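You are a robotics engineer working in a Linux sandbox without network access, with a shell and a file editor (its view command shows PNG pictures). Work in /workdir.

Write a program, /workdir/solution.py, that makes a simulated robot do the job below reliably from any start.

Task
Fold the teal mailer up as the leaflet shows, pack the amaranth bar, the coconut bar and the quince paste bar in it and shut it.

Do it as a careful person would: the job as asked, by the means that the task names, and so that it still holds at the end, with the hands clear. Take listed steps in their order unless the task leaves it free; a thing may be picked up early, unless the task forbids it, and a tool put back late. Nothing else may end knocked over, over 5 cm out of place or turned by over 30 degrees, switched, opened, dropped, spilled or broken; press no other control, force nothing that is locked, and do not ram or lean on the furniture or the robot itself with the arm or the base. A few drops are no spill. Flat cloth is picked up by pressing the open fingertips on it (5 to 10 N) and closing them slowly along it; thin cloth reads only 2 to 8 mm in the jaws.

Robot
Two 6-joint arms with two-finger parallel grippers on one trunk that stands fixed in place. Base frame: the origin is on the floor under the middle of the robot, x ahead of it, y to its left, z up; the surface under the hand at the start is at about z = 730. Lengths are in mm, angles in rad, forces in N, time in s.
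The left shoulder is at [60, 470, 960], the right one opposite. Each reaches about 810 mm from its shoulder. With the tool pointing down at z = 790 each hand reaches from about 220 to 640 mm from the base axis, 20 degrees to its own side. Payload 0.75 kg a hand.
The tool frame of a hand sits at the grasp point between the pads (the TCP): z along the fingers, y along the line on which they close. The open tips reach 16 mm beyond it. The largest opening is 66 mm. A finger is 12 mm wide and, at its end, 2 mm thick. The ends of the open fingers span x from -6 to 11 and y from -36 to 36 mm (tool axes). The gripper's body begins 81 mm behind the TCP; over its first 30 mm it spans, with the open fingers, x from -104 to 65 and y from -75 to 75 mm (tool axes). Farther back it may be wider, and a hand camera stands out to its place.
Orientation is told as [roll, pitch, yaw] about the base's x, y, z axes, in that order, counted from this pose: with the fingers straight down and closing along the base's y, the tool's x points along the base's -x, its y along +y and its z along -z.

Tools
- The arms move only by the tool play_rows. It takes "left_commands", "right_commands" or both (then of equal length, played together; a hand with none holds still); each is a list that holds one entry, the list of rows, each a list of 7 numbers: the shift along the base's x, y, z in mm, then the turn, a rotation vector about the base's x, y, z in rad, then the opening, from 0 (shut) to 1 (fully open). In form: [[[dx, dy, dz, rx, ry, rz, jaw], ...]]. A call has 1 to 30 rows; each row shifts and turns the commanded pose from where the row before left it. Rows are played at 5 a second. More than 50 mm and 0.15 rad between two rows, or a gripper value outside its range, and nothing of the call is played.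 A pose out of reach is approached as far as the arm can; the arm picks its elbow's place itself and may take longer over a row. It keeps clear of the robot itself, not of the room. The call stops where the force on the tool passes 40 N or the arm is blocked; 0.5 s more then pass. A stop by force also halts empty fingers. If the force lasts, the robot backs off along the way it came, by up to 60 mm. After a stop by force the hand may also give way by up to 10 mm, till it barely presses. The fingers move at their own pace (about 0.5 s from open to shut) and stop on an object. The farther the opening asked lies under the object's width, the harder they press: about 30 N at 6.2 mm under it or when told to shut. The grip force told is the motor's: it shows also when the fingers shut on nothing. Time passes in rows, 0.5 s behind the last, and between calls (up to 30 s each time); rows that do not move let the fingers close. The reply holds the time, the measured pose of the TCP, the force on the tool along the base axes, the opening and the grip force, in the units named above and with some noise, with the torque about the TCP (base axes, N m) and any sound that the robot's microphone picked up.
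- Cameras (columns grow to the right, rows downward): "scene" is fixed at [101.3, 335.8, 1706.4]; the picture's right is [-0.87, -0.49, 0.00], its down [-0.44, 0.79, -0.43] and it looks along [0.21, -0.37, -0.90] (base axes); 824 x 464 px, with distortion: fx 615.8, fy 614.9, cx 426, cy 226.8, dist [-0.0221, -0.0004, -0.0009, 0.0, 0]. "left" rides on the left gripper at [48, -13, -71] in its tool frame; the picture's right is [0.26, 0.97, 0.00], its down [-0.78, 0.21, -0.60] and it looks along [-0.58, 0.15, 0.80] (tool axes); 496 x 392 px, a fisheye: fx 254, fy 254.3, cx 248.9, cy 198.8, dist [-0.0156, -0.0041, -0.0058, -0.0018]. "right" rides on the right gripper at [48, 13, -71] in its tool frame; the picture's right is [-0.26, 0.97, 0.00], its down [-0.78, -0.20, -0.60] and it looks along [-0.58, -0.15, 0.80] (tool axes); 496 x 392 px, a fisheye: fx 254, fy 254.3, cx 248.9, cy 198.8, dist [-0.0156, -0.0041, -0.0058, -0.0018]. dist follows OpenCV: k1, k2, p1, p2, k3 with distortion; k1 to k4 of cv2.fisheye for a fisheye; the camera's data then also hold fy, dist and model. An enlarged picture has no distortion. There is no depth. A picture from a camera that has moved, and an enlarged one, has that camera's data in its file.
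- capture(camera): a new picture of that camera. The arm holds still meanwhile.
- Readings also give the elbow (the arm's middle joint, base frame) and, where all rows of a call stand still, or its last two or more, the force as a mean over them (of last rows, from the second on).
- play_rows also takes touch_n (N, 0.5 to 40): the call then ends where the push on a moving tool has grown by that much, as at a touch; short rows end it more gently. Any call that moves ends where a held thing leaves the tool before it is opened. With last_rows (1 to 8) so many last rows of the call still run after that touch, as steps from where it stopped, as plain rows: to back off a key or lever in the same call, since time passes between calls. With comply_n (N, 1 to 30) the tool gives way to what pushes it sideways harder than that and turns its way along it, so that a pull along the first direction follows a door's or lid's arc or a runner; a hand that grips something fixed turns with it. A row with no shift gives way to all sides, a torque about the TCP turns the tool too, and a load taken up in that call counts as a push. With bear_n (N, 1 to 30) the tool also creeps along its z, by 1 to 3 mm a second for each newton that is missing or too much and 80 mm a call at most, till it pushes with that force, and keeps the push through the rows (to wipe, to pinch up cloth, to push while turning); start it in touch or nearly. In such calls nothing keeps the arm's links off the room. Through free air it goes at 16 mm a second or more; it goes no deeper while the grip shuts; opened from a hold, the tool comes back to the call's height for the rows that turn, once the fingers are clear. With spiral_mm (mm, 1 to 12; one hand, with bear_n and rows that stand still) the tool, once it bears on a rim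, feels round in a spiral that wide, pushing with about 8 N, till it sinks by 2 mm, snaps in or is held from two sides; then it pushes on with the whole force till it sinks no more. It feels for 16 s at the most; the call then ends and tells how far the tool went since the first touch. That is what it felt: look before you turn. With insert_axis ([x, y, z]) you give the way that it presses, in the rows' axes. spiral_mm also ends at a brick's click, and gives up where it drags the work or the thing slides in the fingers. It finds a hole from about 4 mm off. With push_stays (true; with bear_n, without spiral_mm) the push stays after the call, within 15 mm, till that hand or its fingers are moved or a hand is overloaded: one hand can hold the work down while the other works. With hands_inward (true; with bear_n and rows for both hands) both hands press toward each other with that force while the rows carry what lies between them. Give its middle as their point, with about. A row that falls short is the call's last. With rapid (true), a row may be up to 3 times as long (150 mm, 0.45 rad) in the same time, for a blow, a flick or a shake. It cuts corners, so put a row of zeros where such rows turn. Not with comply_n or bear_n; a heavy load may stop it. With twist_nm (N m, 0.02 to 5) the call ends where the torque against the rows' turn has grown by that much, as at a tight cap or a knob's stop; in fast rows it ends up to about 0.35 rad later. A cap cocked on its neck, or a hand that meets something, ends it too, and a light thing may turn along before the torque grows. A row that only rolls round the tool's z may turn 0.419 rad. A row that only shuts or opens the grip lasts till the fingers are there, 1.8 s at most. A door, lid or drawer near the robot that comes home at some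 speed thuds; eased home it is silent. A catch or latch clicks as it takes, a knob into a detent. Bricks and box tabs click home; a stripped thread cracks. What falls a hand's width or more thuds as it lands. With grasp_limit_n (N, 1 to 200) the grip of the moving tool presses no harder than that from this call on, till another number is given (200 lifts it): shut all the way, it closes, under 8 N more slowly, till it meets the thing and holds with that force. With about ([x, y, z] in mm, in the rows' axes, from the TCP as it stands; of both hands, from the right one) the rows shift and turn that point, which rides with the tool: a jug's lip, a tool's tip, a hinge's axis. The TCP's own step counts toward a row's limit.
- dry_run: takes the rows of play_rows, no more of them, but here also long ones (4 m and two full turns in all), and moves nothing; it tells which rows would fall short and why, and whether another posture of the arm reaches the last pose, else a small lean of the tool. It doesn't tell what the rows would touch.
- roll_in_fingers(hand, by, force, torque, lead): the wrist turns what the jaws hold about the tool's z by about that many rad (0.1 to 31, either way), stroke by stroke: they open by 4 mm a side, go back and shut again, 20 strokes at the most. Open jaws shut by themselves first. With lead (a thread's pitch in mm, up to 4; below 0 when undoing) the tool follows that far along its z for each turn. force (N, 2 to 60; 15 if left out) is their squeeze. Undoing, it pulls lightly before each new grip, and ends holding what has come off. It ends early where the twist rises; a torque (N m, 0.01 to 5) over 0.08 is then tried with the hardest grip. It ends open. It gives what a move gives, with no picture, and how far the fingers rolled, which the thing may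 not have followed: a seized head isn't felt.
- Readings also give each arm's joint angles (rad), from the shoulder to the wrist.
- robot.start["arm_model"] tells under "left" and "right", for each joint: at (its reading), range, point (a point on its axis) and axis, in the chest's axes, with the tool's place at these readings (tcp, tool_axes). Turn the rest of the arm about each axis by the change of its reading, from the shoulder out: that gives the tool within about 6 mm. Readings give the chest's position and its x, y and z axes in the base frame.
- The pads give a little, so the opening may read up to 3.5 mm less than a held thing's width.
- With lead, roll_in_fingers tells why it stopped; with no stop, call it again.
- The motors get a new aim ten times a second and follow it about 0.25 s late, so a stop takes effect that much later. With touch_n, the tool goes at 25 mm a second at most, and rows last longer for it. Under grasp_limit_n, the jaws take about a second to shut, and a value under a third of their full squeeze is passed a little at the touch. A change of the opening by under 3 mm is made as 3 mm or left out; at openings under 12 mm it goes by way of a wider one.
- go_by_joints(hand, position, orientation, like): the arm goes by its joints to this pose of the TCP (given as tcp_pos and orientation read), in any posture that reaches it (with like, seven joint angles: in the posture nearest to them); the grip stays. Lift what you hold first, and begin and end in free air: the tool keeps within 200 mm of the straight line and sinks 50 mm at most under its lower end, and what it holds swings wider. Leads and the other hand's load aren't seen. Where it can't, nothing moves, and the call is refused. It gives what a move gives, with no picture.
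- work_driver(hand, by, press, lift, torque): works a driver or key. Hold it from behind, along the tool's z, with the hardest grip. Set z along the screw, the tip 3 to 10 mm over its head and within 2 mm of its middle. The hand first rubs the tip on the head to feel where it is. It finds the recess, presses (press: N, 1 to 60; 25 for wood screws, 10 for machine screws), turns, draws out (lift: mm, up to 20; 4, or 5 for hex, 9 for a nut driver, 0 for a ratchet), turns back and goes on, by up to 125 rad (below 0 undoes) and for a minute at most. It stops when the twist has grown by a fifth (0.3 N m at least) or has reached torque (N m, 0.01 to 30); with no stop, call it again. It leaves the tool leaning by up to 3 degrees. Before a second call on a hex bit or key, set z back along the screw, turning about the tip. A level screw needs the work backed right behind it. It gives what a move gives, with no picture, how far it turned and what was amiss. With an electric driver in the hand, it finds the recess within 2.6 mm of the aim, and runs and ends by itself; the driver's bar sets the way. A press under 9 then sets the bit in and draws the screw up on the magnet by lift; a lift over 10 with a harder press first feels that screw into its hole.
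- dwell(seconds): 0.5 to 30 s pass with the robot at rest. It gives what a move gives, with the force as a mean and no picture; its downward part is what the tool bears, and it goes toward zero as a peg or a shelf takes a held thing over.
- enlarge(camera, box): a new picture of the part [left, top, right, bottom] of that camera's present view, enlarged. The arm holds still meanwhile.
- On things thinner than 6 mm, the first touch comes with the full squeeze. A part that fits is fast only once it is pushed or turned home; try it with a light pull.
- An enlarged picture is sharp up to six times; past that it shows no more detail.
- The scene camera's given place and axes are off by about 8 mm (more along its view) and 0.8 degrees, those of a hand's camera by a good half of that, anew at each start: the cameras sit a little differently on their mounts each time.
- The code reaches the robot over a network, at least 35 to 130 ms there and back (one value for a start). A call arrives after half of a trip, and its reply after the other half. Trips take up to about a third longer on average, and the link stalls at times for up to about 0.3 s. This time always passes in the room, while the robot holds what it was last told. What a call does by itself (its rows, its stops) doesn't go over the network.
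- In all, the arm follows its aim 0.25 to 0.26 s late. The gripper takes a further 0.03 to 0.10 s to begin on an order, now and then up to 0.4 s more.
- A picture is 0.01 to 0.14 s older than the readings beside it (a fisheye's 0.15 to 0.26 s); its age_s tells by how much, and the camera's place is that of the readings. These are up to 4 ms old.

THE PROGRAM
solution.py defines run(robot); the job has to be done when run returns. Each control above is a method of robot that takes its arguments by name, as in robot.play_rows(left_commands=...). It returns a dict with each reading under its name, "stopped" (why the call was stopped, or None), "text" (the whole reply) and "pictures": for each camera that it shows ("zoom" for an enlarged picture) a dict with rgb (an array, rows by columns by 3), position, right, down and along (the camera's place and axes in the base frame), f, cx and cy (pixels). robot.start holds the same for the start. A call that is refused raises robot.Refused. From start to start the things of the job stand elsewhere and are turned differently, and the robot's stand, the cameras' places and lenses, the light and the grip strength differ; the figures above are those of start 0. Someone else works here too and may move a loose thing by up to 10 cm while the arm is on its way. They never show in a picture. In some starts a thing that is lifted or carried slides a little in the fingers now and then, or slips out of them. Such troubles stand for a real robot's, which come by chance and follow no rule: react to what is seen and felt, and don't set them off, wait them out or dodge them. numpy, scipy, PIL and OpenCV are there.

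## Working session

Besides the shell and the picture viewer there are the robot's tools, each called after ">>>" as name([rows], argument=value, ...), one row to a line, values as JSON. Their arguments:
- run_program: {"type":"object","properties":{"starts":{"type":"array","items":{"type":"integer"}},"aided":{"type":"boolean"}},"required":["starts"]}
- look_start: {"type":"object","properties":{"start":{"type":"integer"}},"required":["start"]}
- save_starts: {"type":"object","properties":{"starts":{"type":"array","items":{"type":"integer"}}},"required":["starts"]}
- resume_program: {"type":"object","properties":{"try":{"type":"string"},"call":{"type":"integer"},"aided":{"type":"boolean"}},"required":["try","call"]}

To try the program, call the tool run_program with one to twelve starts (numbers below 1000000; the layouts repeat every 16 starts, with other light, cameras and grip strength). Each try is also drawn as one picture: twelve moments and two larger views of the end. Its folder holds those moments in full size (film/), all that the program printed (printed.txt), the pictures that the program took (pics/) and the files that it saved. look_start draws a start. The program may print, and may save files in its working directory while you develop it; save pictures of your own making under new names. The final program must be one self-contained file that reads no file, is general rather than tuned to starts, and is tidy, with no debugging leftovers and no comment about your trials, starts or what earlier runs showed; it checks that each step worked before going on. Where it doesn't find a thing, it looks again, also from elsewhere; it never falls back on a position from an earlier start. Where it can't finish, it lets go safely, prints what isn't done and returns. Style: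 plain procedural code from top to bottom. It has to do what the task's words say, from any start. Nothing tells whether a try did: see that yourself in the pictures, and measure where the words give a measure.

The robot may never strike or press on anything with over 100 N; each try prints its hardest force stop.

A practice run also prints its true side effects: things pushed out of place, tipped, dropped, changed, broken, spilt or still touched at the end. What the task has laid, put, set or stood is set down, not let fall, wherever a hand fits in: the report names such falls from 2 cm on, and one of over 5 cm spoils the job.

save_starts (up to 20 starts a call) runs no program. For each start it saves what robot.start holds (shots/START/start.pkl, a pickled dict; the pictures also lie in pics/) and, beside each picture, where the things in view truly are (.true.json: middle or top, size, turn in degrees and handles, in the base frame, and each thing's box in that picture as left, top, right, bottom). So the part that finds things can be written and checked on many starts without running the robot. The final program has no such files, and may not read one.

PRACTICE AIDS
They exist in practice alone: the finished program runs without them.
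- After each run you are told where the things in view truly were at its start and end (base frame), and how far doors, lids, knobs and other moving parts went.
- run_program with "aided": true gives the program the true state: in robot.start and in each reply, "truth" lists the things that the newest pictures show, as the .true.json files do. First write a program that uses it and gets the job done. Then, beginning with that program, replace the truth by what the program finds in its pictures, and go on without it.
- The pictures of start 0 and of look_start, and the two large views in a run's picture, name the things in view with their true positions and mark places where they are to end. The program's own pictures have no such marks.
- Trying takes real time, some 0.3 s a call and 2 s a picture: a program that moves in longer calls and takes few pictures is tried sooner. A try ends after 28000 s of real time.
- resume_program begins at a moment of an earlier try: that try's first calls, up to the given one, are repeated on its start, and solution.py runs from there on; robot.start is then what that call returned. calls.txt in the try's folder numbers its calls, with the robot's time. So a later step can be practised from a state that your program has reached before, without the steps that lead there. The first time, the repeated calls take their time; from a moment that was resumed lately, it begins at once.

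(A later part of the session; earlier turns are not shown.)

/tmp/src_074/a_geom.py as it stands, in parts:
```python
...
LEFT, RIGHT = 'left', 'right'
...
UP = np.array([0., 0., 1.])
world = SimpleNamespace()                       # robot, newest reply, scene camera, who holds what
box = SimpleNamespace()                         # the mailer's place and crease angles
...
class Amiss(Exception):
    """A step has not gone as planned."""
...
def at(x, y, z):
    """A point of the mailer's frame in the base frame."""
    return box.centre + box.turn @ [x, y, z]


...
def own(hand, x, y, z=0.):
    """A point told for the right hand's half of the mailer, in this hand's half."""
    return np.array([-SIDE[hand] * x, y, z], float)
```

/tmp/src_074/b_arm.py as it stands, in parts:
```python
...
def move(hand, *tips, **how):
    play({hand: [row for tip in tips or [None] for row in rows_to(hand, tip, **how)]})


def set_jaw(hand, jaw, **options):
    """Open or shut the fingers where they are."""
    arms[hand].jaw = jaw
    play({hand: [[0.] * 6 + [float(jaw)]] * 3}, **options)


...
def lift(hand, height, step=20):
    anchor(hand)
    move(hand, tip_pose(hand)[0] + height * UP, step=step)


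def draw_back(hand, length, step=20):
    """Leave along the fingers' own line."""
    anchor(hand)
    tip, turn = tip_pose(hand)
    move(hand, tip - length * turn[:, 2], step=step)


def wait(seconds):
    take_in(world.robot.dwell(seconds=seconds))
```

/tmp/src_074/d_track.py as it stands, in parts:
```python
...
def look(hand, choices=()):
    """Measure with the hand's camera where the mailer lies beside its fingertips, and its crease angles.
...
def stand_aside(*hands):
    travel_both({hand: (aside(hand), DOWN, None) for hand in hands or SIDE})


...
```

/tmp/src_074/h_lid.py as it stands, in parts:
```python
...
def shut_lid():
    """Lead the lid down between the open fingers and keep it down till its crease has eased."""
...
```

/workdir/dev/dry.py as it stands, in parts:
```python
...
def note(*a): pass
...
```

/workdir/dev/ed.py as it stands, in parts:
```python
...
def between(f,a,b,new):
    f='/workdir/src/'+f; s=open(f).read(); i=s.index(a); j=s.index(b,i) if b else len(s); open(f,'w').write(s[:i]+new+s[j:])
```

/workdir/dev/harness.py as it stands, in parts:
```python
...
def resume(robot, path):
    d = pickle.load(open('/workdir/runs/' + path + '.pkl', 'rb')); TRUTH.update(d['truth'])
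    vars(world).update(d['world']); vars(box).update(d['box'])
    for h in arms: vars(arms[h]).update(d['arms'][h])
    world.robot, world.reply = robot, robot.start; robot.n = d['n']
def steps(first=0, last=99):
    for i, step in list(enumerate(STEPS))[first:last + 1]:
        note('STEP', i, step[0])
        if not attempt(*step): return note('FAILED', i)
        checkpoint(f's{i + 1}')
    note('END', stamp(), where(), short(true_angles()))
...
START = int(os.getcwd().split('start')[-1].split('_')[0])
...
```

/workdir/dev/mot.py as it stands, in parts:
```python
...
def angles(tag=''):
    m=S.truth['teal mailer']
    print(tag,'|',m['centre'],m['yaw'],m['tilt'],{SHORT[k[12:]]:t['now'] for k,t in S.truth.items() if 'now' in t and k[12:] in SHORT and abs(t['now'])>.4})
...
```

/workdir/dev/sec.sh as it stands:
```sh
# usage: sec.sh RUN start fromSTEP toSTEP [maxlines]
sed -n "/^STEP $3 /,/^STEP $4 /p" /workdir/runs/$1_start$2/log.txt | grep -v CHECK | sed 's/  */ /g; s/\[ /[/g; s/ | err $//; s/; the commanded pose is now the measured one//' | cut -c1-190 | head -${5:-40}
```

```bash
cd /workdir; cat src/j_pack.py; sh dev/sec.sh 074 43 19 22 70 | cut -c1-170
```

```text
def seek_bars(names):
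    """Look over the table till these bars are seen; gives the pose and mark of each that is, and the maps of bare table."""
    found, maps = {}, []
    for x, y, lean, side in OUTLOOKS:
        travel(LEFT, np.array([x, y, 990. - lean]), leaning(lean, side, side), 1)
        picture, camera = hand_view(LEFT)
        maps.append(bare_table(picture, camera))
        for name in names:
            pose, mark = bar_in(picture, camera, name, level_of(name))
            if mark > found.get(name, (0, 0))[1]:
                found[name] = pose[:3], mark
        if len(maps) > 1 and all(found.get(name, (0, 0))[1] > 1 for name in names):
            break
    return found, maps


def find_bars():
    """The poses of the bars that lie open on the table, and the cells of bare table."""
    names = [name for name in BARS if name not in [*world.packed, *world.set_on.values()]]
    found, maps = seek_bars(names)
    if not found:
        world.set_on.clear()
        raise Amiss(f'the {" and the ".join(names)} can not be seen')
    bars = {}
    for name in sorted(found, key=lambda name: -found[name][1]):        # of two that overlap, the clearer is on top
        if not any((bar_cells(name, found[name][0], -12) & bar_cells(other, bars[other], -12)).any() for other in bars):
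            bars[name] = found[name][0]
    world.bar_points = np.array([(*point, table_height() + (level_of(name) + 1) * BAR_HEIGHT)
                                 for name, pose in bars.items() for point in GRID[bar_cells(name, pose, 0)][::5]])
    return bars, table_top(maps)


def table_top(maps):
    """The largest bare patch in these maps, with what lies on it."""
    bare = np.nansum(maps, 0) > .6 * np.isfinite(maps).sum(0)
    bare = cv2.morphologyEx(bare.astype(np.uint8), cv2.MORPH_OPEN, np.ones((7, 7), np.uint8))
    labels = cv2.connectedComponents(cv2.morphologyEx(bare, cv2.MORPH_CLOSE, np.ones((3, 3), np.uint8)))[1]
    return labels == np.bincount(labels[labels > 0], minlength=1).argmax()


# ---------------------------------------------------------------- moving the bars

OPEN_BOX = {'front': 86, 'back': 90, 'lid': -42, 'tuck': 85, 'left wing': 95, 'right wing': 95,
            **latched(LEFT), **latched(RIGHT), **{name: 90 for name in PANELS if 'ear' in name}}
OPEN_BOX_POINTS = edge_points(OPEN_BOX)[0][::5] @ about_z(FACING).T + [*PACK_PLACE[:2], TABLE]
LEVEL_LEANS = (22, 32, 40)                      # how far the hand may lean to set a bar on the floor, on one bar, on two
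PLATFORM_POINTS = np.array([(x, y, 833) for x in (130, 168) for y in range(-300, 401, 25)], float)
# Ways to take a bar, the plainest first: the hand's lean along it, its lean beside it, and how far it is askew.
GRIPS = sorted(product(range(0, 41, 8), range(-10, 11, 5), (0, 12, -12, 24, -24)), key=lambda grip: np.abs(grip) @ (1, 3, 2.5))
CARRY_HEIGHT = 79.                              # of the fingertips, for a bar to pass over the box's wall
GRIP_HEIGHT = 2.5                               # of the fingertips' lowest corner over a bar's underside


def work_zone():
    """The cells that the blank will cover on its way, and the fingers beside its left edge."""
    stations = [(*box.centre[:2], FACING - off_place(TUCK_PLACE)[1]), TUCK_PLACE, FRONT_PLACE, EAR_PLACE]
    poses = np.vstack([np.linspace(start, end, 16) for start, end in zip(stations, stations[1:])])
    return cells_under([pose[:2] + panel.outline @ about_z(pose[2])[:2, :2].T for pose in poses for panel in PANELS.values()]
                       + [rectangle(SIDE_PLACES[LEFT] + (-35, 222, 0), (40, 40))])


def bar_turn(pose, lean, side_lean=0):
    """The hand across a bar, leant along it and beside it towards the shoulder."""
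    home = np.degrees(np.arctan2(*(shoulder(LEFT)[:2] - pose[:2])[::-1]))
    along, across = (home + (np.degrees(pose[2]) + turn - home + 90) % 180 - 90 for turn in (0, 90))
    return tilt(side_lean, across) @ leaning(lean, along, along)


def grip_point(place, turn, level):
    """Where the fingertips are when they hold a bar whose middle is over this place."""
    foot = np.array([*place[:2], table_height() + level * BAR_HEIGHT + GRIP_HEIGHT])
    return foot + turn[:, 2] * [4, 4, 0] - toe(turn, .55) * UP


def can_take(pose, turn, obstacles, level=0):
    tip = grip_point(pose, turn, level)
    return (in_easy_reach(LEFT, tip, turn) and in_easy_reach(LEFT, tip - 90 * turn[:, 2], turn)
            and is_clear(HAND_BODY + OPEN_FINGERS, tip, turn, np.vstack([obstacles, PLATFORM_POINTS])))


def packing_lean(pose):
    """The least lean at which a bar can be taken beside the open box and set down in it."""
    return next((lean for lean in range(14, 41, 2) if can_take(pose, bar_turn(pose, lean), OPEN_BOX_POINTS)), 99)


def free_places(name, bars, table, zone, limit, nearest=False):
    """Goals outside the zone from which a bar can be packed with no more than this lean, the snuggest or nearest first."""
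    size, places = BARS[name].size, []
    staying = [other for other in bars if other != name or name in world.set_on]
    barred = (zone | ~(table | bar_cells(name, bars[name], 24)) | (GRID[..., 0] < PLATFORM)
              | cells_under([rectangle(bars[other], BARS[other].size + (8, 30)) for other in staying]))
    for yaw in np.radians(np.arange(0, 180, 15)):
        free = summed(barred, footprint(size + 26, yaw)) < 1
        worth = (-np.linalg.norm(GRID - bars[name][:2], axis=2) if nearest
                 else summed(barred, footprint(size + 50, yaw)))
        places += [(worth[cell], *GRID[cell], yaw) for cell in zip(*np.nonzero(free))
                   if np.linalg.norm(GRID[cell] - shoulder(LEFT)[:2]) < 670]
    for _, *pose in sorted(places, reverse=True)[:1500]:
        if packing_lean(np.array(pose)) <= limit:
            yield np.array(pose), None


def carrying_turns(name, pose, goal, level):
    """The least leant turns with which the hand can take a bar and set it down at the goal, or None.

    A bar that is taken askew lines up with the fingers about half way."""
    obstacles = edge_points(box.angles)[0][::5] @ box.turn.T + box.centre
    for lean, side_lean, skew in GRIPS:
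        askew = pose + (0, 0, np.radians(skew))
        turn = bar_turn(askew, lean, side_lean)
        if can_take(pose, turn, obstacles, level_of(name)):
            turned = about_z(heading(bar_turn(goal, 0)) - heading(bar_turn(askew, 0)) + np.radians(skew) / 2) @ turn
            if can_take(goal, turned, obstacles, level):
                return turn, turned
    return None


def sight_bar(name, pose, turn):
    """Look at a bar from where the hand will come down on it; gives its exact pose and how many bars high it lies."""
    level = level_of(name)
    travel(LEFT, grip_point(pose, turn, level) - 90 * turn[:, 2], turn, 1)
    arms[LEFT].offset = np.zeros(3)
    seen, mark = bar_in(*hand_view(LEFT), name, level)
    saw_bar(name, seen, mark)  #D
    if not mark or np.linalg.norm(seen[:2] - pose[:2]) > 25 or abs(np.sin(seen[2] - pose[2])) > .3:
        raise Amiss(f'the {name} is no longer where it was seen')
    if abs(seen[3] - level * BAR_HEIGHT) > .55 * BAR_HEIGHT:
        level = max(round(seen[3] / BAR_HEIGHT), 0)
        world.set_on.pop(name, None)
    arms[LEFT].offset = np.clip(level * BAR_HEIGHT - seen[3], -5, 5) * UP
    return np.array([*seen[:2], pose[2] + np.arctan(np.tan(seen[2] - pose[2]))]), level


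def room_beside(name, bars):
    """How much room the other bars leave for a finger on either side of this one's middle."""
    cells = cells_under([rectangle(bars[other], BARS[other].size) for other in bars
                         if other != name and level_of(other) >= level_of(name)])
    along, across = np.abs((GRID[cells] - bars[name][:2]) @ about_z(bars[name][2])[:2, :2]).T
    return across[along < 24].min(initial=99) - BARS[name].size[1] / 2


def reach_round_bar(name, pose, level, tip, turn, gap):
    """Bring the open fingers down on both sides of a bar, if a last look shows it still there."""
    size = BARS[name].size
    place_tip(LEFT, tip - 30 * turn[:, 2], turn, (size[1] + 2 * gap) / OPENING, tries=1)
    picture, camera = hand_view(LEFT)
    fitting = fit_bar(picture, camera, bar_colour(picture, name), size, np.append(pose, level * BAR_HEIGHT))[1]
    note(stamp(), '  close look', name[:3], round(fitting, 2), 'gap', round(gap))  #D
    if fitting < .55:
        raise Amiss(f'the {name} has been moved')
    place_tip(LEFT, tip + 4 * UP, tries=1)
    note(stamp(), '  beside', np.round(tip_pose(LEFT)[0] - tip))  #D
    if tip_pose(LEFT)[0][2] > tip[2] + 11:
        raise Amiss(f'the fingers do not get down beside the {name}')
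    set_jaw(LEFT, (size[1] + 2 * min(gap, 6)) / OPENING)        # leant sideways, a wide open finger would stand on the table
    place_tip(LEFT, tip)


def take_bar(name, bars, turn):
    """Grip a bar by its long sides; gives how many bar heights higher than usual that is.

    On a stack the fingers keep well above the bar under it, but go lower each time that they miss."""
    seen, level = sight_bar(name, bars[name], turn)
    turn, higher = about_z(seen[2] - bars[name][2]) @ turn, max(.28 - .4 * world.misses, -1) if level else 0
    tip = grip_point(seen, turn, level + higher)
    reach_round_bar(name, seen, level, tip, turn, np.clip(room_beside(name, bars) - 8, 5, 13))
    world.carried, world.last_taken, world.taken_at = name, name, (tip, turn)
    set_jaw(LEFT, 0, grasp_limit_n=BARS[name].grip)
    bar_shot(name, 'gripped')  #D
    world.misses = 0 if holds_bar() else world.misses + 1
    check_load()
    world.set_on.pop(name, None)
    return max(higher, 0)


def holds_bar():
    return world.reply['left_gripper_force'] > 1.2 and world.reply['left_width'] > BARS[world.carried].size[1] - 10


def check_load():
    if not holds_bar():
        raise Amiss(f'the {world.carried} is not in the fingers')


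def let_go_bar():
    set_jaw(LEFT, (BARS[world.carried].size[1] + 8) / OPENING)
    world.carried = None


def set_down(tip):
    """Lower the carried bar till it stands, open the fingers a little and leave straight upward."""
    place_tip(LEFT, tip + 7 * UP, tries=1, step=10)
    check_load()
    touch_down(LEFT, tip + UP, .5)
    bar_shot(world.carried, 'down')  #D
    name = world.carried  #D
    let_go_bar()
    lift(LEFT, table_height() + 92 - tip[2], 12)
    bar_shot(name, 'left')  #D


def move_bar(name, bars, goals):
    """Carry a bar to the first goal that can be reached: a pose, and the bar that lies there or None."""
    for goal, under in goals:
        level = level_of(under) + 1 if under else 0
        turns = carrying_turns(name, bars[name], goal, level)
        if turns:
            break
    else:
        raise Amiss(f'there is no handy place for the {name}')
    if under:
        goal, below = sight_bar(under, goal, turns[1])
        level = below + 1
    higher = take_bar(name, bars, turns[0])
    tip, height = grip_point(goal, turns[1], level + higher), 16 + BAR_HEIGHT * (1 + max(map(level_of, BARS)))
    lift(LEFT, height, 12)
    move(LEFT, tip + (height - level * BAR_HEIGHT) * UP, turn=turns[1], step=16)
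    set_down(tip)
    if under:
        world.set_on[name] = under


def stands_out(name, under):
    """Whether a bar's ends can be told by their colour from a bar under it."""
    return not BARS[name].hues[0] < BARS[under].end_hue < BARS[name].hues[1]


def clear_work_zone():
    """Set the bars that are in the blank's way aside: on the table where there is room, else on another bar."""
    zone = work_zone()
    for _ in range(2 * len(BARS)):
        bars, table = find_bars()
        in_way = [name for name in bars if (zone & bar_cells(name, bars[name], 10)).any()]
        if not in_way:
            return stand_aside(LEFT)
        name = max(in_way, key=lambda name: (room_beside(name, bars) >= 12, bars[name][0]))
        move_bar(name, bars, chain(free_places(name, bars, table, zone, LEVEL_LEANS[0]),
                                   [(bars[other], other) for other in bars if other not in in_way and stands_out(name, other)],
                                   free_places(name, bars, table, zone, LEVEL_LEANS[-1])))
    raise Amiss('bars are still in the way')


def take_next_bar(limit):
    """Take the bar that lies handiest; if it needs more lean than this, first bring it nearer.

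    Gives the hand's lean and how much higher than usual it grips."""
    for _ in range(3):
        bars, table = find_bars()
        name = min(bars, key=lambda name: (room_beside(name, bars) < 12, packing_lean(bars[name])))
        lean = packing_lean(bars[name])
        if lean <= limit:
            return lean, take_bar(name, bars, bar_turn(bars[name], lean))
        zone = cells_under([rectangle(np.append(box.centre[:2], 0), (420, 260))])
        move_bar(name, bars, free_places(name, bars, table, zone, 18, nearest=True))
    raise Amiss('no bar lies handy')


def is_in_box(pose):
    return (np.abs(in_box(np.append(pose[:2], 0))[:2]) < (50, 40)).all()


def look_into_box():
    """Measure the open box from over it; if the bar last taken is seen to lie on top in it, it counts as packed."""
    travel(LEFT, at(-30, -22, 105), tool(LEFT, 18, 0, 0), 1)
    picture = look(LEFT)

    def mark_in_box(name, level):
        pose, mark = bar_in(picture, hand_camera(LEFT), name, level)
        saw_bar(name, pose, mark)  #D
        return mark if mark and is_in_box(pose) else 0

    name, level = world.last_taken, len(world.packed)
    if name and name not in world.packed and mark_in_box(name, level) > (level and mark_in_box(world.packed[-1], level - 1)):
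        world.packed.append(name)


def pack_bar(level):
    """Set one more bar in the middle of the box, on the `level` bars that are there."""
    beside_box = at(-150, -22, 120), tool(LEFT, 18, 0, 0), 1
    travel(LEFT, *beside_box)
    look_into_box()
    offset = arms[LEFT].offset
    travel(LEFT, *beside_box)
    if len(world.packed) > level:
        return
    lean, higher = take_next_bar(LEVEL_LEANS[level])
    name, turn, arms[LEFT].offset = world.carried, tool(LEFT, lean, 0, 0), offset
    lift(LEFT, table_height() + CARRY_HEIGHT - tip_pose(LEFT)[0][2], 14)
    along = .4 * lean                           # the more the hand leans, the farther it keeps from the left wing
    move(LEFT, at(-150, -22, CARRY_HEIGHT), at(along - 5, -18, CARRY_HEIGHT), turn=turn, step=16)
    tip = grip_point(at(along, -2, 0), turn, level + higher) + 2 * HALF_CARD * UP
    place_tip(LEFT, np.array([*tip[:2], box.centre[2] + 66]), tries=1)
    set_down(tip)
    look_into_box()
    travel(LEFT, *beside_box)
    if name not in world.packed:
        note('NOT SEEN IN BOX')  #D
        if any(mark > 1 and not is_in_box(pose) for pose, mark in seek_bars([name])[0].values()):
            raise Amiss(f'the {name} is not in the box')
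        world.packed.append(name)
STEP 19 pack the first bar
[475 t=975] look l 140 0.97 [0 0 1] (382,-35,-90,t0)
[475 t=975] saw coc 0 true [456, 201, 738] 1 t0
[482 t=988] saw ama 0.0 true [565, 199, 738] 0 t0
[482 t=988] AMISS pack the first bar | the amaranth bar is no longer where it was seen | at ['pack_bar', 'take_next_bar', 'take_bar']
[494 t=1010] look l 135 0.98 [0 0 1] (382,-35,-90,t0)
[494 t=1010] saw coc 0 true [456, 201, 738] 1 t0
[501 t=1023] saw ama 0.0 true [565, 199, 738] 0 t0
[501 t=1023] AMISS pack the first bar | the amaranth bar is no longer where it was seen | at ['pack_bar', 'take_next_bar', 'take_bar']
[512 t=1043] look l 140 0.99 [0 1 1] (382,-35,-90,t0)
[512 t=1043] saw coc 0 true [456, 201, 738] 1 t0
[519 t=1057] saw ama 0.0 true [565, 199, 738] 0 t0
[519 t=1057] AMISS pack the first bar | the amaranth bar is no longer where it was seen | at ['pack_bar', 'take_next_bar', 'take_bar']
[530 t=1077] look l 133 0.98 [0 0 1] (382,-35,-90,t0)
[530 t=1077] saw coc 0 true [456, 201, 738] 1 t0
[537 t=1091] saw ama 0.0 true [565, 199, 738] 0 t0
[537 t=1091] AMISS pack the first bar | the amaranth bar is no longer where it was seen | at ['pack_bar', 'take_next_bar', 'take_bar']
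[548 t=1112] look l 137 0.96 [-1 0 1] (382,-35,-90,t0)
[548 t=1112] saw coc 0 true [456, 201, 738] 1 t0
[555 t=1125] saw ama [561. 191. 0.] 0 1.22 true [565, 199, 738] 0 t0
[557 t=1127] close look ama 0.94 gap 13
[558 t=1129] beside [2. 0. 4.]
[563 t=1134] ama gripped true [565, 195, 739] -1 t0 tip [568. 188. 740.] w 34.0 g 6.8 (382,-35,-90,t0) 
[569 t=1145] ama down true [383, -37, 741] -90 t0 tip [377. -51. 742.] w 34.0 g 7.1 (386,-40,-89,t0) 
[572 t=1149] ama left true [383, -37, 741] -90 t0 tip [379. -51. 825.] w 44.2 g 0.2 (385,-40,-89,t0) 
[574 t=1151] look l 144 0.98 [-6 -3 0] (385,-40,-89,t0)
[574 t=1151] saw ama [377. -43. 8.] 90 1.32 true [383, -37, 741] -90 t0
STEP 20 pack the second bar
[578 t=1156] look l 134 0.97 [1 -1 1] (385,-40,-89,t0)
[585 t=1168] saw coc 0 true [456, 201, 738] 1 t0
[585 t=1168] AMISS pack the second bar | the coconut bar is no longer where it was seen | at ['pack_bar', 'take_next_bar', 'take_bar']
[596 t=1188] look l 132 0.97 [0 0 0] (385,-40,-89,t0)
[603 t=1200] saw coc 0 true [456, 201, 738] 1 t0
[603 t=1200] AMISS pack the second bar | the coconut bar is no longer where it was seen | at ['pack_bar', 'take_next_bar', 'take_bar']
HALTED
```

```bash
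cd /workdir; python3 dev/pic.py 074_start43 3 640 482 555 585; cat src/i_bars.py; cat > dev/g5.py <<'E'
def state(tag):
    shot(LEFT, tag, ['left top']); m = TRUTH['teal mailer']; note('      z', m['centre'][2], 'tilt', m['tilt'], 'grip', world.reply['left_gripper_force'])
    return m['tilt'] > 1 or m['centre'][2] > 732.5
_shot = shot; COUNT = []
class Done(Exception): pass
def shot(hand, tag, keys=()):
    _shot(hand, tag, keys)
    if tag == 'holding':
        COUNT.append(1)
        if len(COUNT) == 2: raise Done
def body(robot):
    resume(robot, f'074_start{START}/s22')
    try: shut_lid()
    except Done: pass
    move(LEFT, push=np.zeros(3)); state('eased')
    for z in (64, 68, 74):
        move(LEFT, at(-80 - (z - 61), 10, z), step=3); stuck = state('up')
    for jaw in (.05, .15, .3):
        set_jaw(LEFT, jaw); wait(1); state('open')
    move(LEFT, at(-135, 10, 100), step=12); state('away')
E
sh dev/mk.sh g5
```

```text
(1920, 506)


# ---------------------------------------------------------------- finding the bars

BAR_HEIGHT = 16.
# From where the left camera looks over the table: x, y, the hand's lean and the side to which it leans.
OUTLOOKS = [(440, 130, 0, 90), (440, 220, 0, 90), (520, 150, 25, 130), (320, 170, 0, 130), (450, 30, 22, 120), (300, 40, 0, 150)]
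BARS = {'amaranth bar': SimpleNamespace(size=np.array([90., 36]), grip=8, hues=(.55, 9), end_hue=.9),
        'coconut bar': SimpleNamespace(size=np.array([90., 32]), grip=8, hues=(-9, -.15), end_hue=-.45),
        'quince paste bar': SimpleNamespace(size=np.array([80., 36]), grip=4.5, hues=(-.2, 9), end_hue=.35)}


def level_of(name):
    """How many bars lie under this one."""
    return 1 + level_of(world.set_on[name]) if name in world.set_on else 0


def rectangle(pose, size):
    return pose[:2] + np.array([(-.5, -.5), (.5, -.5), (.5, .5), (-.5, .5)]) * size @ about_z(pose[2])[:2, :2].T


def cells_under(polygons):
    cells = np.zeros(GRID.shape[:2], np.uint8)
    for polygon in polygons:
        cv2.fillPoly(cells, [np.round((polygon - GRID[0, 0])[:, ::-1] / GRID_STEP).astype(np.int32)], 1)
    return cells > 0


def bar_cells(name, pose, margin):
    return cells_under([rectangle(pose, BARS[name].size + margin)])


def footprint(size, yaw):
    """A rectangle's share of each cell, on a small grid round its middle."""
    cells = (np.stack(np.indices((41, 41)), -1) - 20) * GRID_STEP @ about_z(yaw)[:2, :2]
    return np.clip((np.divide(size, 2) - np.abs(cells)) / GRID_STEP + .5, 0, 1).prod(2).astype(np.float32)


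def frame(outer, inner, yaw):
    """Weights that take the mean over a rectangle without its middle."""
    weights = footprint(outer, yaw) - footprint(inner, yaw)
    return weights / weights.sum()


def summed(image, pattern):
    return cv2.filter2D(image.astype(np.float32), -1, pattern, borderType=cv2.BORDER_CONSTANT)


def fit_bar(picture, camera, colour, size, start):
    """Refine a bar's x, y, yaw and height over the table; gives them and the share of its outline that fits."""
    rim = np.array([(u, v, 0, 0, np.sign(v), 0) for v in (-.5, .5) for u in np.linspace(-.42, .42, 10)]
                   + [(u, v, 0, np.sign(u), 0, 0) for u in (-.5, .5) for v in np.linspace(-.35, .35, 6)]) * [*size, 1, 1, 1, 1]

    def outline(x):
        points, out = rim[:, :3] @ about_z(x[2]).T + [x[0], x[1], table_height() + x[3]], rim[:, 3:] @ about_z(x[2]).T
        points[:, 2] += BAR_HEIGHT * (((camera[0] - points) * out).sum(1) < 0)
        pixels = project(picture, points, camera)
        tangent = project(picture, points + np.cross(UP, out), camera) - pixels
        return pixels, np.column_stack([-tangent[:, 1], tangent[:, 0]]) / np.linalg.norm(tangent, axis=1)[:, None]

    def misses(x):
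        return ((outline(x)[0] - targets) * outward).sum(1)[found] / scale

    distance = np.linalg.norm([*start[:2], table_height() + start[3]] - camera[0])
    scale, pose = picture['f'] / distance, start
    for reach in (10, 5, 2.5):
        pixels, outward = outline(pose)
        ways = find_edges(colour, pixels, outward, np.full(len(rim), max(reach * scale, 2.5)))
        targets = pixels + outward * np.nan_to_num(ways)[:, None]
        found = ~np.isnan(ways) & (sample(picture['free'], (targets + 2 * outward)[None])[0] > distance)
        pose = least_squares(lambda x: np.r_[misses(x), (x - start) / [20, 20, .2, 3]], pose,
                             loss='cauchy', x_scale=[1, 1, .02, 2]).x
    return pose, (np.abs(misses(pose)) < .8 + 1 / scale).sum() / len(rim)


def laid_out(image, picture, camera, height):
    return from_above(np.where(picture['free'] < 9999, np.nan, image).astype(np.float32), picture, camera, height)


def bare_table(picture, camera):
    """Per cell: 1 where the picture shows the bare table or the mailer, 0 where something else, nan where nothing."""
    channels = np.array(picture['channels'])
    bright = np.log(channels.mean(0) + 30)
    even = cv2.morphologyEx(bright, cv2.MORPH_GRADIENT, np.ones((3, 3))) < .13
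    grey = np.ptp(channels, axis=0) < .14 * (channels.max(0) + 25)
    return laid_out((even & grey) | (picture['teal'][1] > .2), picture, camera, table_height())


def hue_of(picture):
    _, green, blue = picture['channels']
    return (green - blue) / picture['warm'][0].clip(1)


def bar_colour(picture, name):
    """Per pixel: the amount and the share of warm colour, where it has one of this bar's hues."""
    hue, (low, high) = hue_of(picture), BARS[name].hues
    return [image * ((hue > low) & (hue < high)) for image in picture['warm']]


def bar_in(picture, camera, name, expected):
    """A bar's x, y, yaw and height in a picture, and a mark for them: about 1.3 for a clear view, 0 if it is not seen.

    It is sought on the `expected` number of bars, on one and on none."""
    bar, colour = BARS[name], bar_colour(picture, name)
    cluttered = np.nan_to_num(1 - bare_table(picture, camera), nan=.4)
    yaws, found = np.radians(np.arange(0, 180, 10)), [(None, 0)]
    for level in {expected, 1, 0}:
        amount, share, yellow = (np.nan_to_num(laid_out(image, picture, camera, table_height() + (level + .7) * BAR_HEIGHT))
                                 for image in (*colour, hue_of(picture) * colour[0]))
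        scores = [summed(share.clip(0, .4), frame((86, 35), (62, 19), yaw) - frame((112, 57), (96, 43), yaw))
                  - .2 * summed(cluttered, frame((135, 85), (115, 65), yaw)) for yaw in yaws]
        best = np.max(scores, 0) * (np.linalg.norm(GRID - camera[0][:2], axis=2) < 380)
        for cell in map(tuple, np.argwhere((best > .08) & (best == cv2.dilate(best, np.ones((13, 13), np.uint8))))):
            yaw = yaws[np.argmax([score[cell] for score in scores])]
            ends, label = frame((80, 22), (56, 22), yaw), frame((36, 12), (0, 0), yaw)
            end_hue = summed(yellow, ends)[cell] / max(summed(amount, ends)[cell], 1)
            if (bar is min(BARS.values(), key=lambda bar: abs(bar.end_hue - end_hue))
                    and summed(share, label)[cell] < .8 * summed(share, ends)[cell]):
                pose, fitting = fit_bar(picture, camera, colour, bar.size, np.array([*GRID[cell], yaw, level * BAR_HEIGHT]))
                if abs(pose[3] - level * BAR_HEIGHT) < 20:
                    found.append((pose, fitting + best[cell] - .1 * (level != expected)))
    pose, mark = max(found, key=lambda pair: pair[1])
    return pose, mark * (mark > .8)
```

View /tmp/a.png

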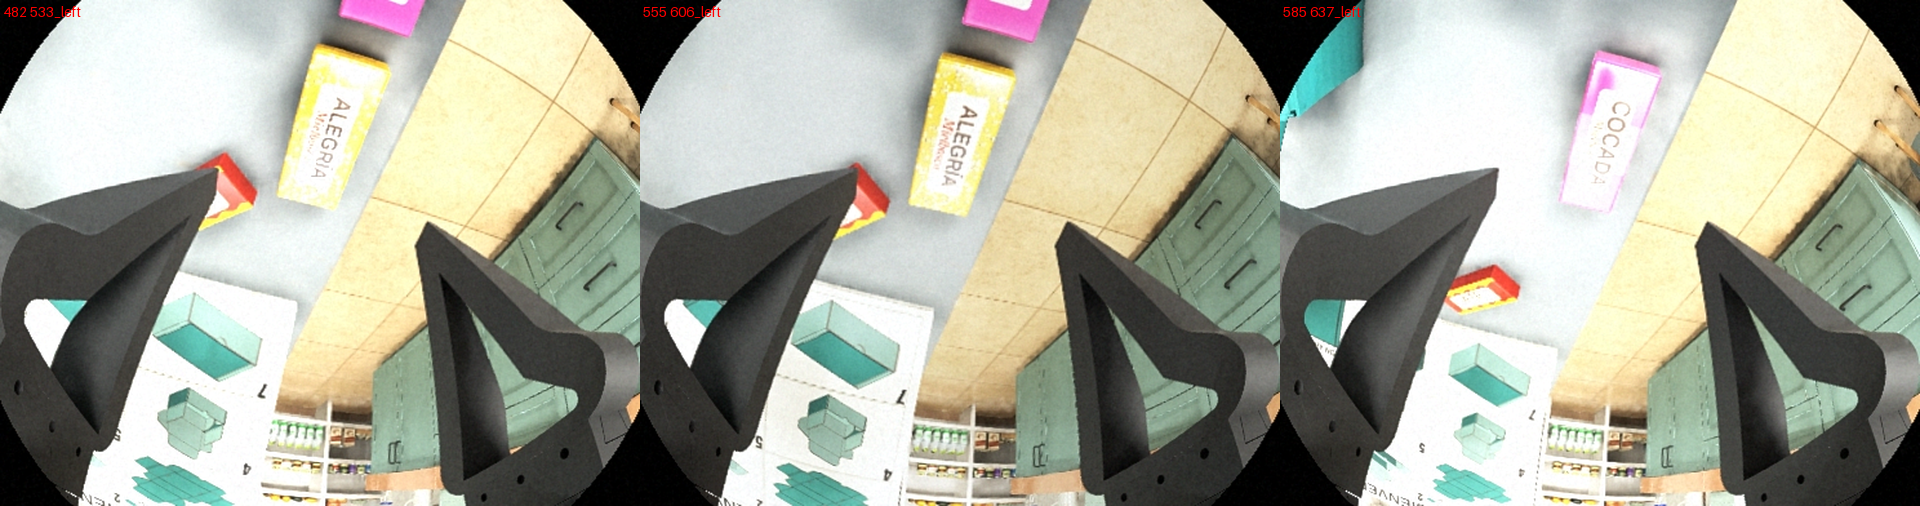

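>>> resume_program(try="074_start64", call=601, aided=true)

```text
start 64: the program ran to its end; ended at 1312 s after 64 calls; force stops 0; side effects: gift box left roll is still touched; picture: runs/076_start64/film.png
truly, at the start (base frame, mm): teal mailer middle [243.0, -29.0, 731.0], turned -93.0 degrees; amaranth bar middle [468.0, 235.0, 738.0], turned 36.0 degrees; teal mailer inside top [247.0, -29.0, 733.0], turned -93.0 degrees; coconut bar middle [345.0, 233.0, 738.0], turned -76.0 degrees; quince paste bar middle [437.0, 145.0, 738.0], turned -8.0 degrees; teal mailer back wall middle [324.0, -34.0, 731.0], turned to -0.0 degrees (shut 90.0, open 0.0); teal mailer left inner wall middle [253.0, 148.0, 731.0], turned to -0.0 degrees (shut 90.0, open 0.0); teal mailer left back ear middle [328.0, 69.0, 731.0], turned to 0.0 degrees (shut 90.0, open 0.0); teal mailer left wall top middle [251.0, 116.0, 731.0], turned to -0.0 degrees (shut 90.0, open 0.0); teal mailer lid middle [404.0, -38.0, 731.0], turned to -0.0 degrees (shut 90.0, open 0.0); teal mailer right back ear middle [317.0, -136.0, 731.0], turned to 0.0 degrees (shut 90.0, open 0.0); teal mailer left outer wall middle [249.0, 84.0, 731.0], turned to -0.0 degrees (shut 90.0, open 0.0); teal mailer right outer wall middle [237.0, -142.0, 731.0], turned to -0.0 degrees (shut 90.0, open 0.0); teal mailer front wall middle [163.0, -25.0, 731.0], turned to -0.0 degrees (shut 90.0, open 0.0); teal mailer left lid wing middle [409.0, 55.0, 731.0], turned to 0.0 degrees (shut 90.0, open 0.0); teal mailer right lid wing middle [399.0, -131.0, 731.0], turned to 0.0 degrees (shut 90.0, open 0.0)
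truly, at the end (base frame, mm): teal mailer middle [389.0, 47.0, 747.0], turned -88.0 degrees; teal mailer left wall top middle [386.0, 115.0, 820.0], turned to 79.2 degrees (shut 90.0, open 0.0); teal mailer left outer wall middle [386.0, 123.0, 791.0], turned to 89.6 degrees (shut 90.0, open 0.0); teal mailer left inner wall middle [386.0, 116.0, 792.0], turned to 100.0 degrees (shut 90.0, open 0.0); teal mailer lid middle [389.0, 36.0, 803.0], turned to 91.0 degrees (shut 90.0, open 0.0); teal mailer back wall middle [439.0, 43.0, 777.0], turned to 91.1 degrees (shut 90.0, open 0.0); teal mailer tuck flap middle [340.0, 40.0, 775.0], turned to 88.6 degrees (shut 90.0, open 0.0); teal mailer front wall middle [337.0, 40.0, 775.0], turned to 89.3 degrees (shut 90.0, open 0.0); teal mailer right wall top middle [391.0, -43.0, 791.0], turned to 80.5 degrees (shut 90.0, open 0.0); teal mailer right lid wing middle [392.0, -29.0, 769.0], turned to 95.2 degrees (shut 90.0, open 0.0); teal mailer right inner wall middle [391.0, -34.0, 764.0], turned to 98.7 degrees (shut 90.0, open 0.0); teal mailer right outer wall middle [391.0, -41.0, 761.0], turned to 89.6 degrees (shut 90.0, open 0.0); mailer leaflet middle [699.0, 13.0, 863.0], turned -85.0 degrees; folded t-shirt middle [333.0, -385.0, 761.0], turned -89.0 degrees; folded t-shirt middle [325.0, -393.0, 740.0], turned -91.0 degrees
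truly, parts that move: teal mailer back wall turns from 90 (shut) to 0 (open) degrees: -0 at the start, -0 to 91.3 on the way, 91.1 at the end; teal mailer left inner wall turns from 90 (shut) to 0 (open) degrees: -0 at the start, -0 to 100 on the way, 100 at the end; teal mailer left back ear turns from 90 (shut) to 0 (open) degrees: 0 at the start, 0 to 89.4 on the way, 89.4 at the end; teal mailer left wall top turns from 90 (shut) to 0 (open) degrees: -0 at the start, -0 to 87 on the way, 79.2 at the end; teal mailer lid turns from 90 (shut) to 0 (open) degrees: -0 at the start, -47.4 to 91.4 on the way, 91 at the end; teal mailer right back ear turns from 90 (shut) to 0 (open) degrees: 0 at the start, 0 to 89.5 on the way, 89.5 at the end; teal mailer left outer wall turns from 90 (shut) to 0 (open) degrees: -0 at the start, -0 to 89.6 on the way, 89.6 at the end; teal mailer right outer wall turns from 90 (shut) to 0 (open) degrees: -0 at the start, -0 to 89.6 on the way, 89.6 at the end
```

```bash
cd /workdir; tail -22 runs/076_start64/log.txt | cut -c1-150
```

```text
[634 t=1253]   lid, lag [-4. -5.  1.] lid=76 tuck=101 (388,-27,-88,t0) tip [ 14 -37  71] miss [ 2  2 -1] F [ 4 -2  3] w 58.8
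[636 t=1254]   lid, lag [-2. -3. -1.] lid=83 tuck=96 (388,-27,-88,t0) tip [ 12 -41  64] miss [3 2 0] F [1 2 4] w 58.8
[638 t=1256]   lid, lag [-1. -2.  1.] lid=91 tuck=88 (388,-27,-88,t0) tip [ 11 -42  54] miss [ 3  3 -1] F [1 1 5] w 58.8
[640 t=1257]   down  (388,-27,-88,t0) tip [ 11 -42  54] miss [ 3  3 -1] F [-2  3 14] w 59.2
[645 t=1292]  look r 280 0.98 [-1 -2 -1] (388,-27,-88,t0)  | err Ltop=-6 Linner=6 Rwing=13
[646 t=1292]   holding Ltop=87 (388,-27,-88,t0) tip [-79   5  61] miss [-1 -1  0] F [ 0  1 22] w 0.0
[648 t=1296]   eased Ltop=86 (388,-28,-88,t2) tip [-76   6  66] miss [ 2 -1  5] F [-1 -1  0] w 0.0
      z 735.0 tilt 2 grip 27.6
[650 t=1297]   up Ltop=86 (390,-20,-88,t1) tip [-83   8  65] miss [ 0 -2  1] F [ 2  3 -5] w 0.0
      z 734.0 tilt 1 grip 27.4
[652 t=1298]   up Ltop=86 (391,-16,-88,t3) tip [-87   9  68] miss [ 0 -1  0] F [ 4  4 -5] w 0.0
      z 735.0 tilt 3 grip 27.7
[654 t=1300]   up Ltop=86 (390,-8,-88,t4) tip [-93   9  72] miss [ 0 -1 -2] F [ 3  3 -5] w 0.0
      z 738.0 tilt 4 grip 27.7
[657 t=1303]   open Ltop=85 Linner=95 (389,-7,-88,t3) tip [-93   8  73] miss [ 0 -2 -1] F [-1  0 -1] w 4.0
      z 737.0 tilt 3 grip 0.1
[660 t=1306]   open Ltop=85 (390,-8,-88,t2) tip [-93   8  73] miss [ 0 -2 -1] F [-1 -1 -1] w 10.2
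      z 735.0 tilt 2 grip 0.1
[663 t=1310]   open Ltop=85 (389,-7,-88,t1) tip [-93   8  73] miss [ 0 -2 -1] F [ 1  1 -1] w 20.2
      z 733.0 tilt 1 grip 0.2
[665 t=1311]   away Ltop=79 Linner=100 (389,47,-88,t11) tip [-135    9  100] miss [ 0 -1  0] F [ 3  5 -5] w 20.5
      z 747.0 tilt 11 grip 0.3
```

```bash
cd /workdir; cat > dev/h2.py <<'E'
exec(open('/workdir/dev/ed.py').read())
between('h_lid.py',"    move(RIGHT, push=-8 * UP)\n","    stand_aside()\n","XXX")
E
cat dev/ed.py; cat dev/w3.py; cat src/c_see.py | sed -n 1,140p
```

```text
def sub(f,a,b,n=1):
    f='/workdir/src/'+f; s=open(f).read(); assert s.count(a)==n,(f,a,s.count(a)); open(f,'w').write(s.replace(a,b))
def between(f,a,b,new):
    f='/workdir/src/'+f; s=open(f).read(); i=s.index(a); j=s.index(b,i) if b else len(s); open(f,'w').write(s[:i]+new+s[j:])
exec(open('/workdir/dev/v2.py').read())
import re
rng=np.random.default_rng(0)
for s in (82,83,84,86,91,93,105,156):
    run=f'071_start{s}'
    L=[(int(m[5]),m[1],np.array([*map(float,m[2].split())]),float(m[3])) for m in re.finditer(r'saw (\w+) \[([^\]]*)\] (-?\d+) ([^\n]*)\n(?: TEXT[^\n]*\n)*\[(\d+) t=\d+\]\s+\w+ gripped', open(f'/workdir/runs/{run}/log.txt').read())]
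    I={r['n']:(r,p) for r,p in items(run)}; o=''
    for n,nm,xyz,yaw in L:
        r,p=I[n]; r['jaws']['left']=36/66; pic,cam,ang=load(r,p); vars(box).update(r['box']); name=[k for k in BARS if k.startswith(nm)][0]
        x=np.array([*xyz[:2],np.radians(yaw),16*round(xyz[2]/16)]); c=bar_colour(pic,name)
        f=[fit_bar(pic,r['pose'],c,BARS[name].size,x+[*(about_z(x[2])[:2,:2]@d),0,0])[1] for d in ((0,0),(0,18),(20,30),(30,-18))]
        o+=f' {n}{nm} '+'/'.join(f'{v*100:.0f}' for v in f)
    print(s,o)

# ---------------------------------------------------------------- pictures

def project(picture, points, camera):
    """Pixels of points, for a camera pose (place, axes) given in the points' frame."""
    q = (np.atleast_2d(points) - camera[0]) @ camera[1]
    model, k = picture.get('model'), picture.get('dist')
    if model == 'fisheye':
        off = np.hypot(q[:, 0], q[:, 1]) + 1e-9
        angle = np.arctan2(off, q[:, 2])
        x, y = q[:, :2].T * angle * np.polyval([*k[3::-1], 1], angle ** 2) / off
    else:
        x, y = q[:, :2].T / np.maximum(q[:, 2], 1e-3)
        if model is not None:
            r2 = np.minimum(x * x + y * y, 2)
            gain = 1 + r2 * (k[0] + r2 * (k[1] + r2 * k[4]))
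            x, y = (x * gain + 2 * k[2] * x * y + k[3] * (r2 + 2 * x * x),
                    y * gain + k[2] * (r2 + 2 * y * y) + 2 * k[3] * x * y)
    return np.column_stack([picture['f'] * x + picture['cx'], picture.get('fy', picture['f']) * y + picture['cy']])


def told_camera(picture):
    axes = np.column_stack([picture['right'], picture['down'], picture['along']]).astype(float)
    u, _, v = np.linalg.svd(axes)
    return np.array(picture['position'], float), u @ v


def sample(image, pixels):
    """Values of a one-channel image at pixels of any shape; nan outside it."""
    flat = pixels.reshape(-1, pixels.shape[-2], 2).astype(np.float32)
    values = cv2.remap(image, flat[..., 0], flat[..., 1], cv2.INTER_LINEAR, borderValue=float('nan'))
    return values.reshape(pixels.shape[:-1])


def arm_parts(hand, tip, turn, joints, width):
    """Clouds of points whose hulls enclose an arm: the fingers, the hand's body, the forearm and the upper arm."""
    def block(xs, ys, zs):
        return np.array([(x, y, z) for x in xs for y in ys for z in zs], float)

    def finger(side, ups):
        return np.vstack([block(np.linspace(-3 - .34 * up, 10 + .21 * up + 5 * (up > 50), 3),
                                side * (width / 2 + np.linspace(-1, min(2.5 + .41 * up, 25), 3)), [TIP[2] + 1 - up])
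                          for up in ups])

    parts = [finger(side, ups) for side in (1, -1) for ups in ((0, 25, 50), (56, 70, 90))]
    body = [block((-25, 25), (-80, 80), (-100, -70)), block((-118, 68), (-32, 32), (-140, -68)),
            block((-38, 38), (-38, 38), (-205, -135))]
    ball = block(*[(-45, 45)] * 3)
    wrist, elbow = tip - turn @ (TIP + 200 * UP), shoulder(hand) + about_z(-SIDE[hand] * joints[0]) @ about_y(joints[1]) @ LINKS[1]
    return ([(part - TIP) @ turn.T + tip for part in parts + body]
            + [np.vstack([ball + wrist, ball + elbow]), np.vstack([ball + elbow, ball + shoulder(hand)])])


def prepare(picture, camera, hiding):
    """Add per pixel the amounts of teal and of warm colour, their shares of the brightness,
    and how far the view is free of the `hiding` clouds."""
    image = cv2.GaussianBlur(picture['rgb'].astype(np.float32), (0, 0), .6)
    grey = (image.min(2) > .8 * image.max(2)) & (image.min(2) > 70) & (image.max(2) < 235)
    cast = np.median(image[grey], 0) if grey.sum() > 2000 else np.ones(3, np.float32)
    r, g, b = picture['channels'] = cv2.split(image * cast.mean() / cast)
    picture['teal'] = .6 * g + .4 * b - r, (np.minimum(g, 1.15 * b) - r) / (g + 25)
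    picture['warm'] = r - np.minimum(g, b), 1.5 * (r - np.minimum(g, b)) / (r + 25)
    picture['free'] = free = np.full(r.shape, 9999, np.float32)
    for distance, cloud in sorted(((np.linalg.norm(cloud - camera[0], axis=1).min(), cloud) for cloud in hiding),
                                  key=lambda pair: -pair[0]):
        cloud = (cloud[:, None] + cloud[None]).reshape(-1, 3) / 2
        ahead = (cloud - camera[0]) @ camera[1][:, 2] > .15 * np.linalg.norm(cloud - camera[0], axis=1)
        if ahead.sum() > 2:
            hull = cv2.convexHull(np.round(project(picture, cloud[ahead], camera)).astype(np.int32))
            cv2.fillConvexPoly(free, hull, float(distance))
    if picture.get('model') == 'fisheye':
        rows, columns = np.indices(r.shape)
        free[np.hypot(columns - picture['cx'], rows - picture['cy']) > .485 * r.shape[1]] = 0
    return picture


def edge_points(angles, chosen=slice(None)):
    """The sample points on the panels' rims, in the mailer's frame, and the rims' directions."""
    turns, shifts = (np.array(part)[EDGE_PANEL[chosen]] for part in zip(*panel_frames(angles).values()))
    return np.einsum('nij,nj->ni', turns, EDGE_POINT[chosen]) + shifts, np.einsum('nij,nj->ni', turns, EDGE_ALONG[chosen])


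def first_hits(eye, points, angles):
    """For rays from the eye through points: how far the card is (1 at the point), and whether it is teal there."""
    nearest, teal = np.full(len(points), np.inf), np.zeros(len(points), bool)
    for panel, (turn, shift) in zip(PANELS.values(), panel_frames(angles).values()):
        source, rays = (eye - shift) @ turn, (points - eye) @ turn + 1e-9
        face = (np.clip(source[2], -HALF_CARD, HALF_CARD) - source[2]) / rays[:, 2]
        face[~inside(panel.outline, source[:2] + face[:, None] * rays[:, :2]) | (face <= 0)] = np.inf
        starts, steps = panel.outline - source[:2], np.roll(panel.outline, -1, 0) - panel.outline
        skew = rays[:, :1] * steps[:, 1] - rays[:, 1:2] * steps[:, 0]
        rim = (starts[:, 0] * steps[:, 1] - starts[:, 1] * steps[:, 0]) / skew
        share = (starts[:, 0] * rays[:, 1:2] - starts[:, 1] * rays[:, :1]) / skew
        rim[(np.abs(share - .5) > .5) | (np.abs(source[2] + rim * rays[:, 2:]) > HALF_CARD) | (rim <= 0)] = np.inf
        reach = np.minimum(face, rim.min(1))
        teal = np.where(reach < nearest, (face == reach) | panel.creased[rim.argmin(1)], teal)
        nearest = np.minimum(nearest, reach)
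    return nearest, teal


def edge_pixels(picture, camera, angles):
    """For the rim points where teal is seen to end: their numbers, pixels, outward directions and pixels per mm."""
    points, along = edge_points(angles)
    pixels, distance = project(picture, points, camera), np.linalg.norm(points - camera[0], axis=1)
    chosen = np.flatnonzero((sample(picture['free'], pixels[None])[0] > distance) & ((points - camera[0]) @ camera[1][:, 2] > 10))
    points, along, pixels, distance = points[chosen], along[chosen], pixels[chosen], distance[chosen]
    aside = np.cross((points - camera[0]) / distance[:, None], along)
    lengthwise = np.linalg.norm(aside, axis=1)
    aside /= lengthwise[:, None] + 1e-9
    reach, teal = (part.reshape(4, -1) for part in first_hits(
        camera[0], np.vstack([points + way * aside for way in (-1.8, -.4, .4, 1.8)]), angles))
    usable = ((teal[0] == teal[1]) & (teal[1] != teal[2]) & (teal[2] == teal[3]) & (lengthwise > .3)
              & (np.abs(reach[1:3] - 1).min(0) * distance < 6))
    tangent = project(picture, points + along, camera) - pixels
    across = np.column_stack([tangent[:, 1], -tangent[:, 0]]) / (np.linalg.norm(tangent, axis=1)[:, None] + 1e-9)
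    across *= np.sign(((project(picture, points + aside, camera) - pixels) * across).sum(1) * (teal[1] - .5))[:, None]
    return chosen[usable], pixels[usable], across[usable], picture['f'] / distance[usable]


def find_edges(colour, pixels, outward, reach):
    """From each pixel, the way along `outward` to where a colour ends; nan if not within `reach` pixels."""
    steps = np.arange(-np.ceil(reach.max()) - 3, np.ceil(reach.max()) + 3.1, .5)
    probes = pixels[:, None] + outward[:, None] * steps[None, :, None]
    amount, share = (sample(image, probes) for image in colour)
    middle = steps[5:-5]
    fall = np.nan_to_num(amount[:, 3:-7] - amount[:, 7:-3]) / (np.nan_to_num(amount[:, :-10]).clip(0) + 20)
    good = (share[:, :-10] > .2) & (np.minimum(share[:, 10:], share[:, 8:-2]) < .6 * share[:, :-10])
    score = np.where(good & (np.abs(middle) < reach[:, None] + .5), fall * np.exp(-.35 * (middle / reach[:, None]) ** 2), 0)
    best, rows = np.clip(score.argmax(1), 1, len(middle) - 2), np.arange(len(pixels))
    before, peak, after = fall[rows, best - 1], fall[rows, best], fall[rows, best + 1]
    fine = np.clip(.5 * (before - after) / np.minimum(before - 2 * peak + after, -1e-6), -1, 1)
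    return np.where(score.max(1) > .12, middle[best] + .5 * fine, np.nan)


def support(picture, camera, angles, missing):
    """How well the picture shows the outline that these crease angles give; a point not found counts as `missing`."""
    chosen, pixels, outward, scale = edge_pixels(picture, camera, angles)
    if not len(chosen):
        return 0
    ways = find_edges(picture['teal'], pixels, outward, np.clip(3 * scale, 2.5, 45))
```

```bash
cd /workdir; cat > dev/h2.py <<'E'
exec(open('/workdir/dev/ed.py').read())
between('h_lid.py',"    move(RIGHT, push=-8 * UP)\n",None,'''    move(RIGHT, push=-12 * UP)
    shot(RIGHT, 'down')  #D
    leave_wall(LEFT)                            # now, while the other hand keeps the box down
    shot(LEFT, 'left', ['left top'])  #D
    wait(30)
    move(RIGHT, push=np.zeros(3))
    lift(RIGHT, 28, 6)
    draw_back(RIGHT, 70)
    look(RIGHT, [{'lid': lid, 'tuck': 90 if lid > 64 else 76} for lid in range(30, 94, 3)])
    if box.angles['lid'] < 84:
        raise Amiss('the lid does not stay shut')
    stand_aside()
''')
open('/workdir/src/g_sides.py','a').write('''

def leave_wall(hand):
    """Draw the fingers off the wall's top, outward first: their ends can stick in its fold."""
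    move(hand, push=np.zeros(3))
    move(hand, at(*own(hand, 100, 10, 66)), step=4)
    move(hand, at(*own(hand, 150, 0, 120)), step=14)
''')
E
python3 dev/h2.py; cat > dev/g2.py <<'E'
MAXAMISS = 0
def body(robot):
    resume(robot, f'074_start{START}/s22')
    steps(22)
E
sh dev/mk.sh g2; cat dev/v2.py
```

```text
exec(open('/workdir/dev/v1.py').read().split("if __name__")[0])
def looked(*a): pass
for _f in ('d_track','e_drag','i_bars'): exec(open(f'/workdir/src/{_f}.py').read())
def rec(run,n):
    return next((r,p) for r,p in items(run) if r['n']==n)
```

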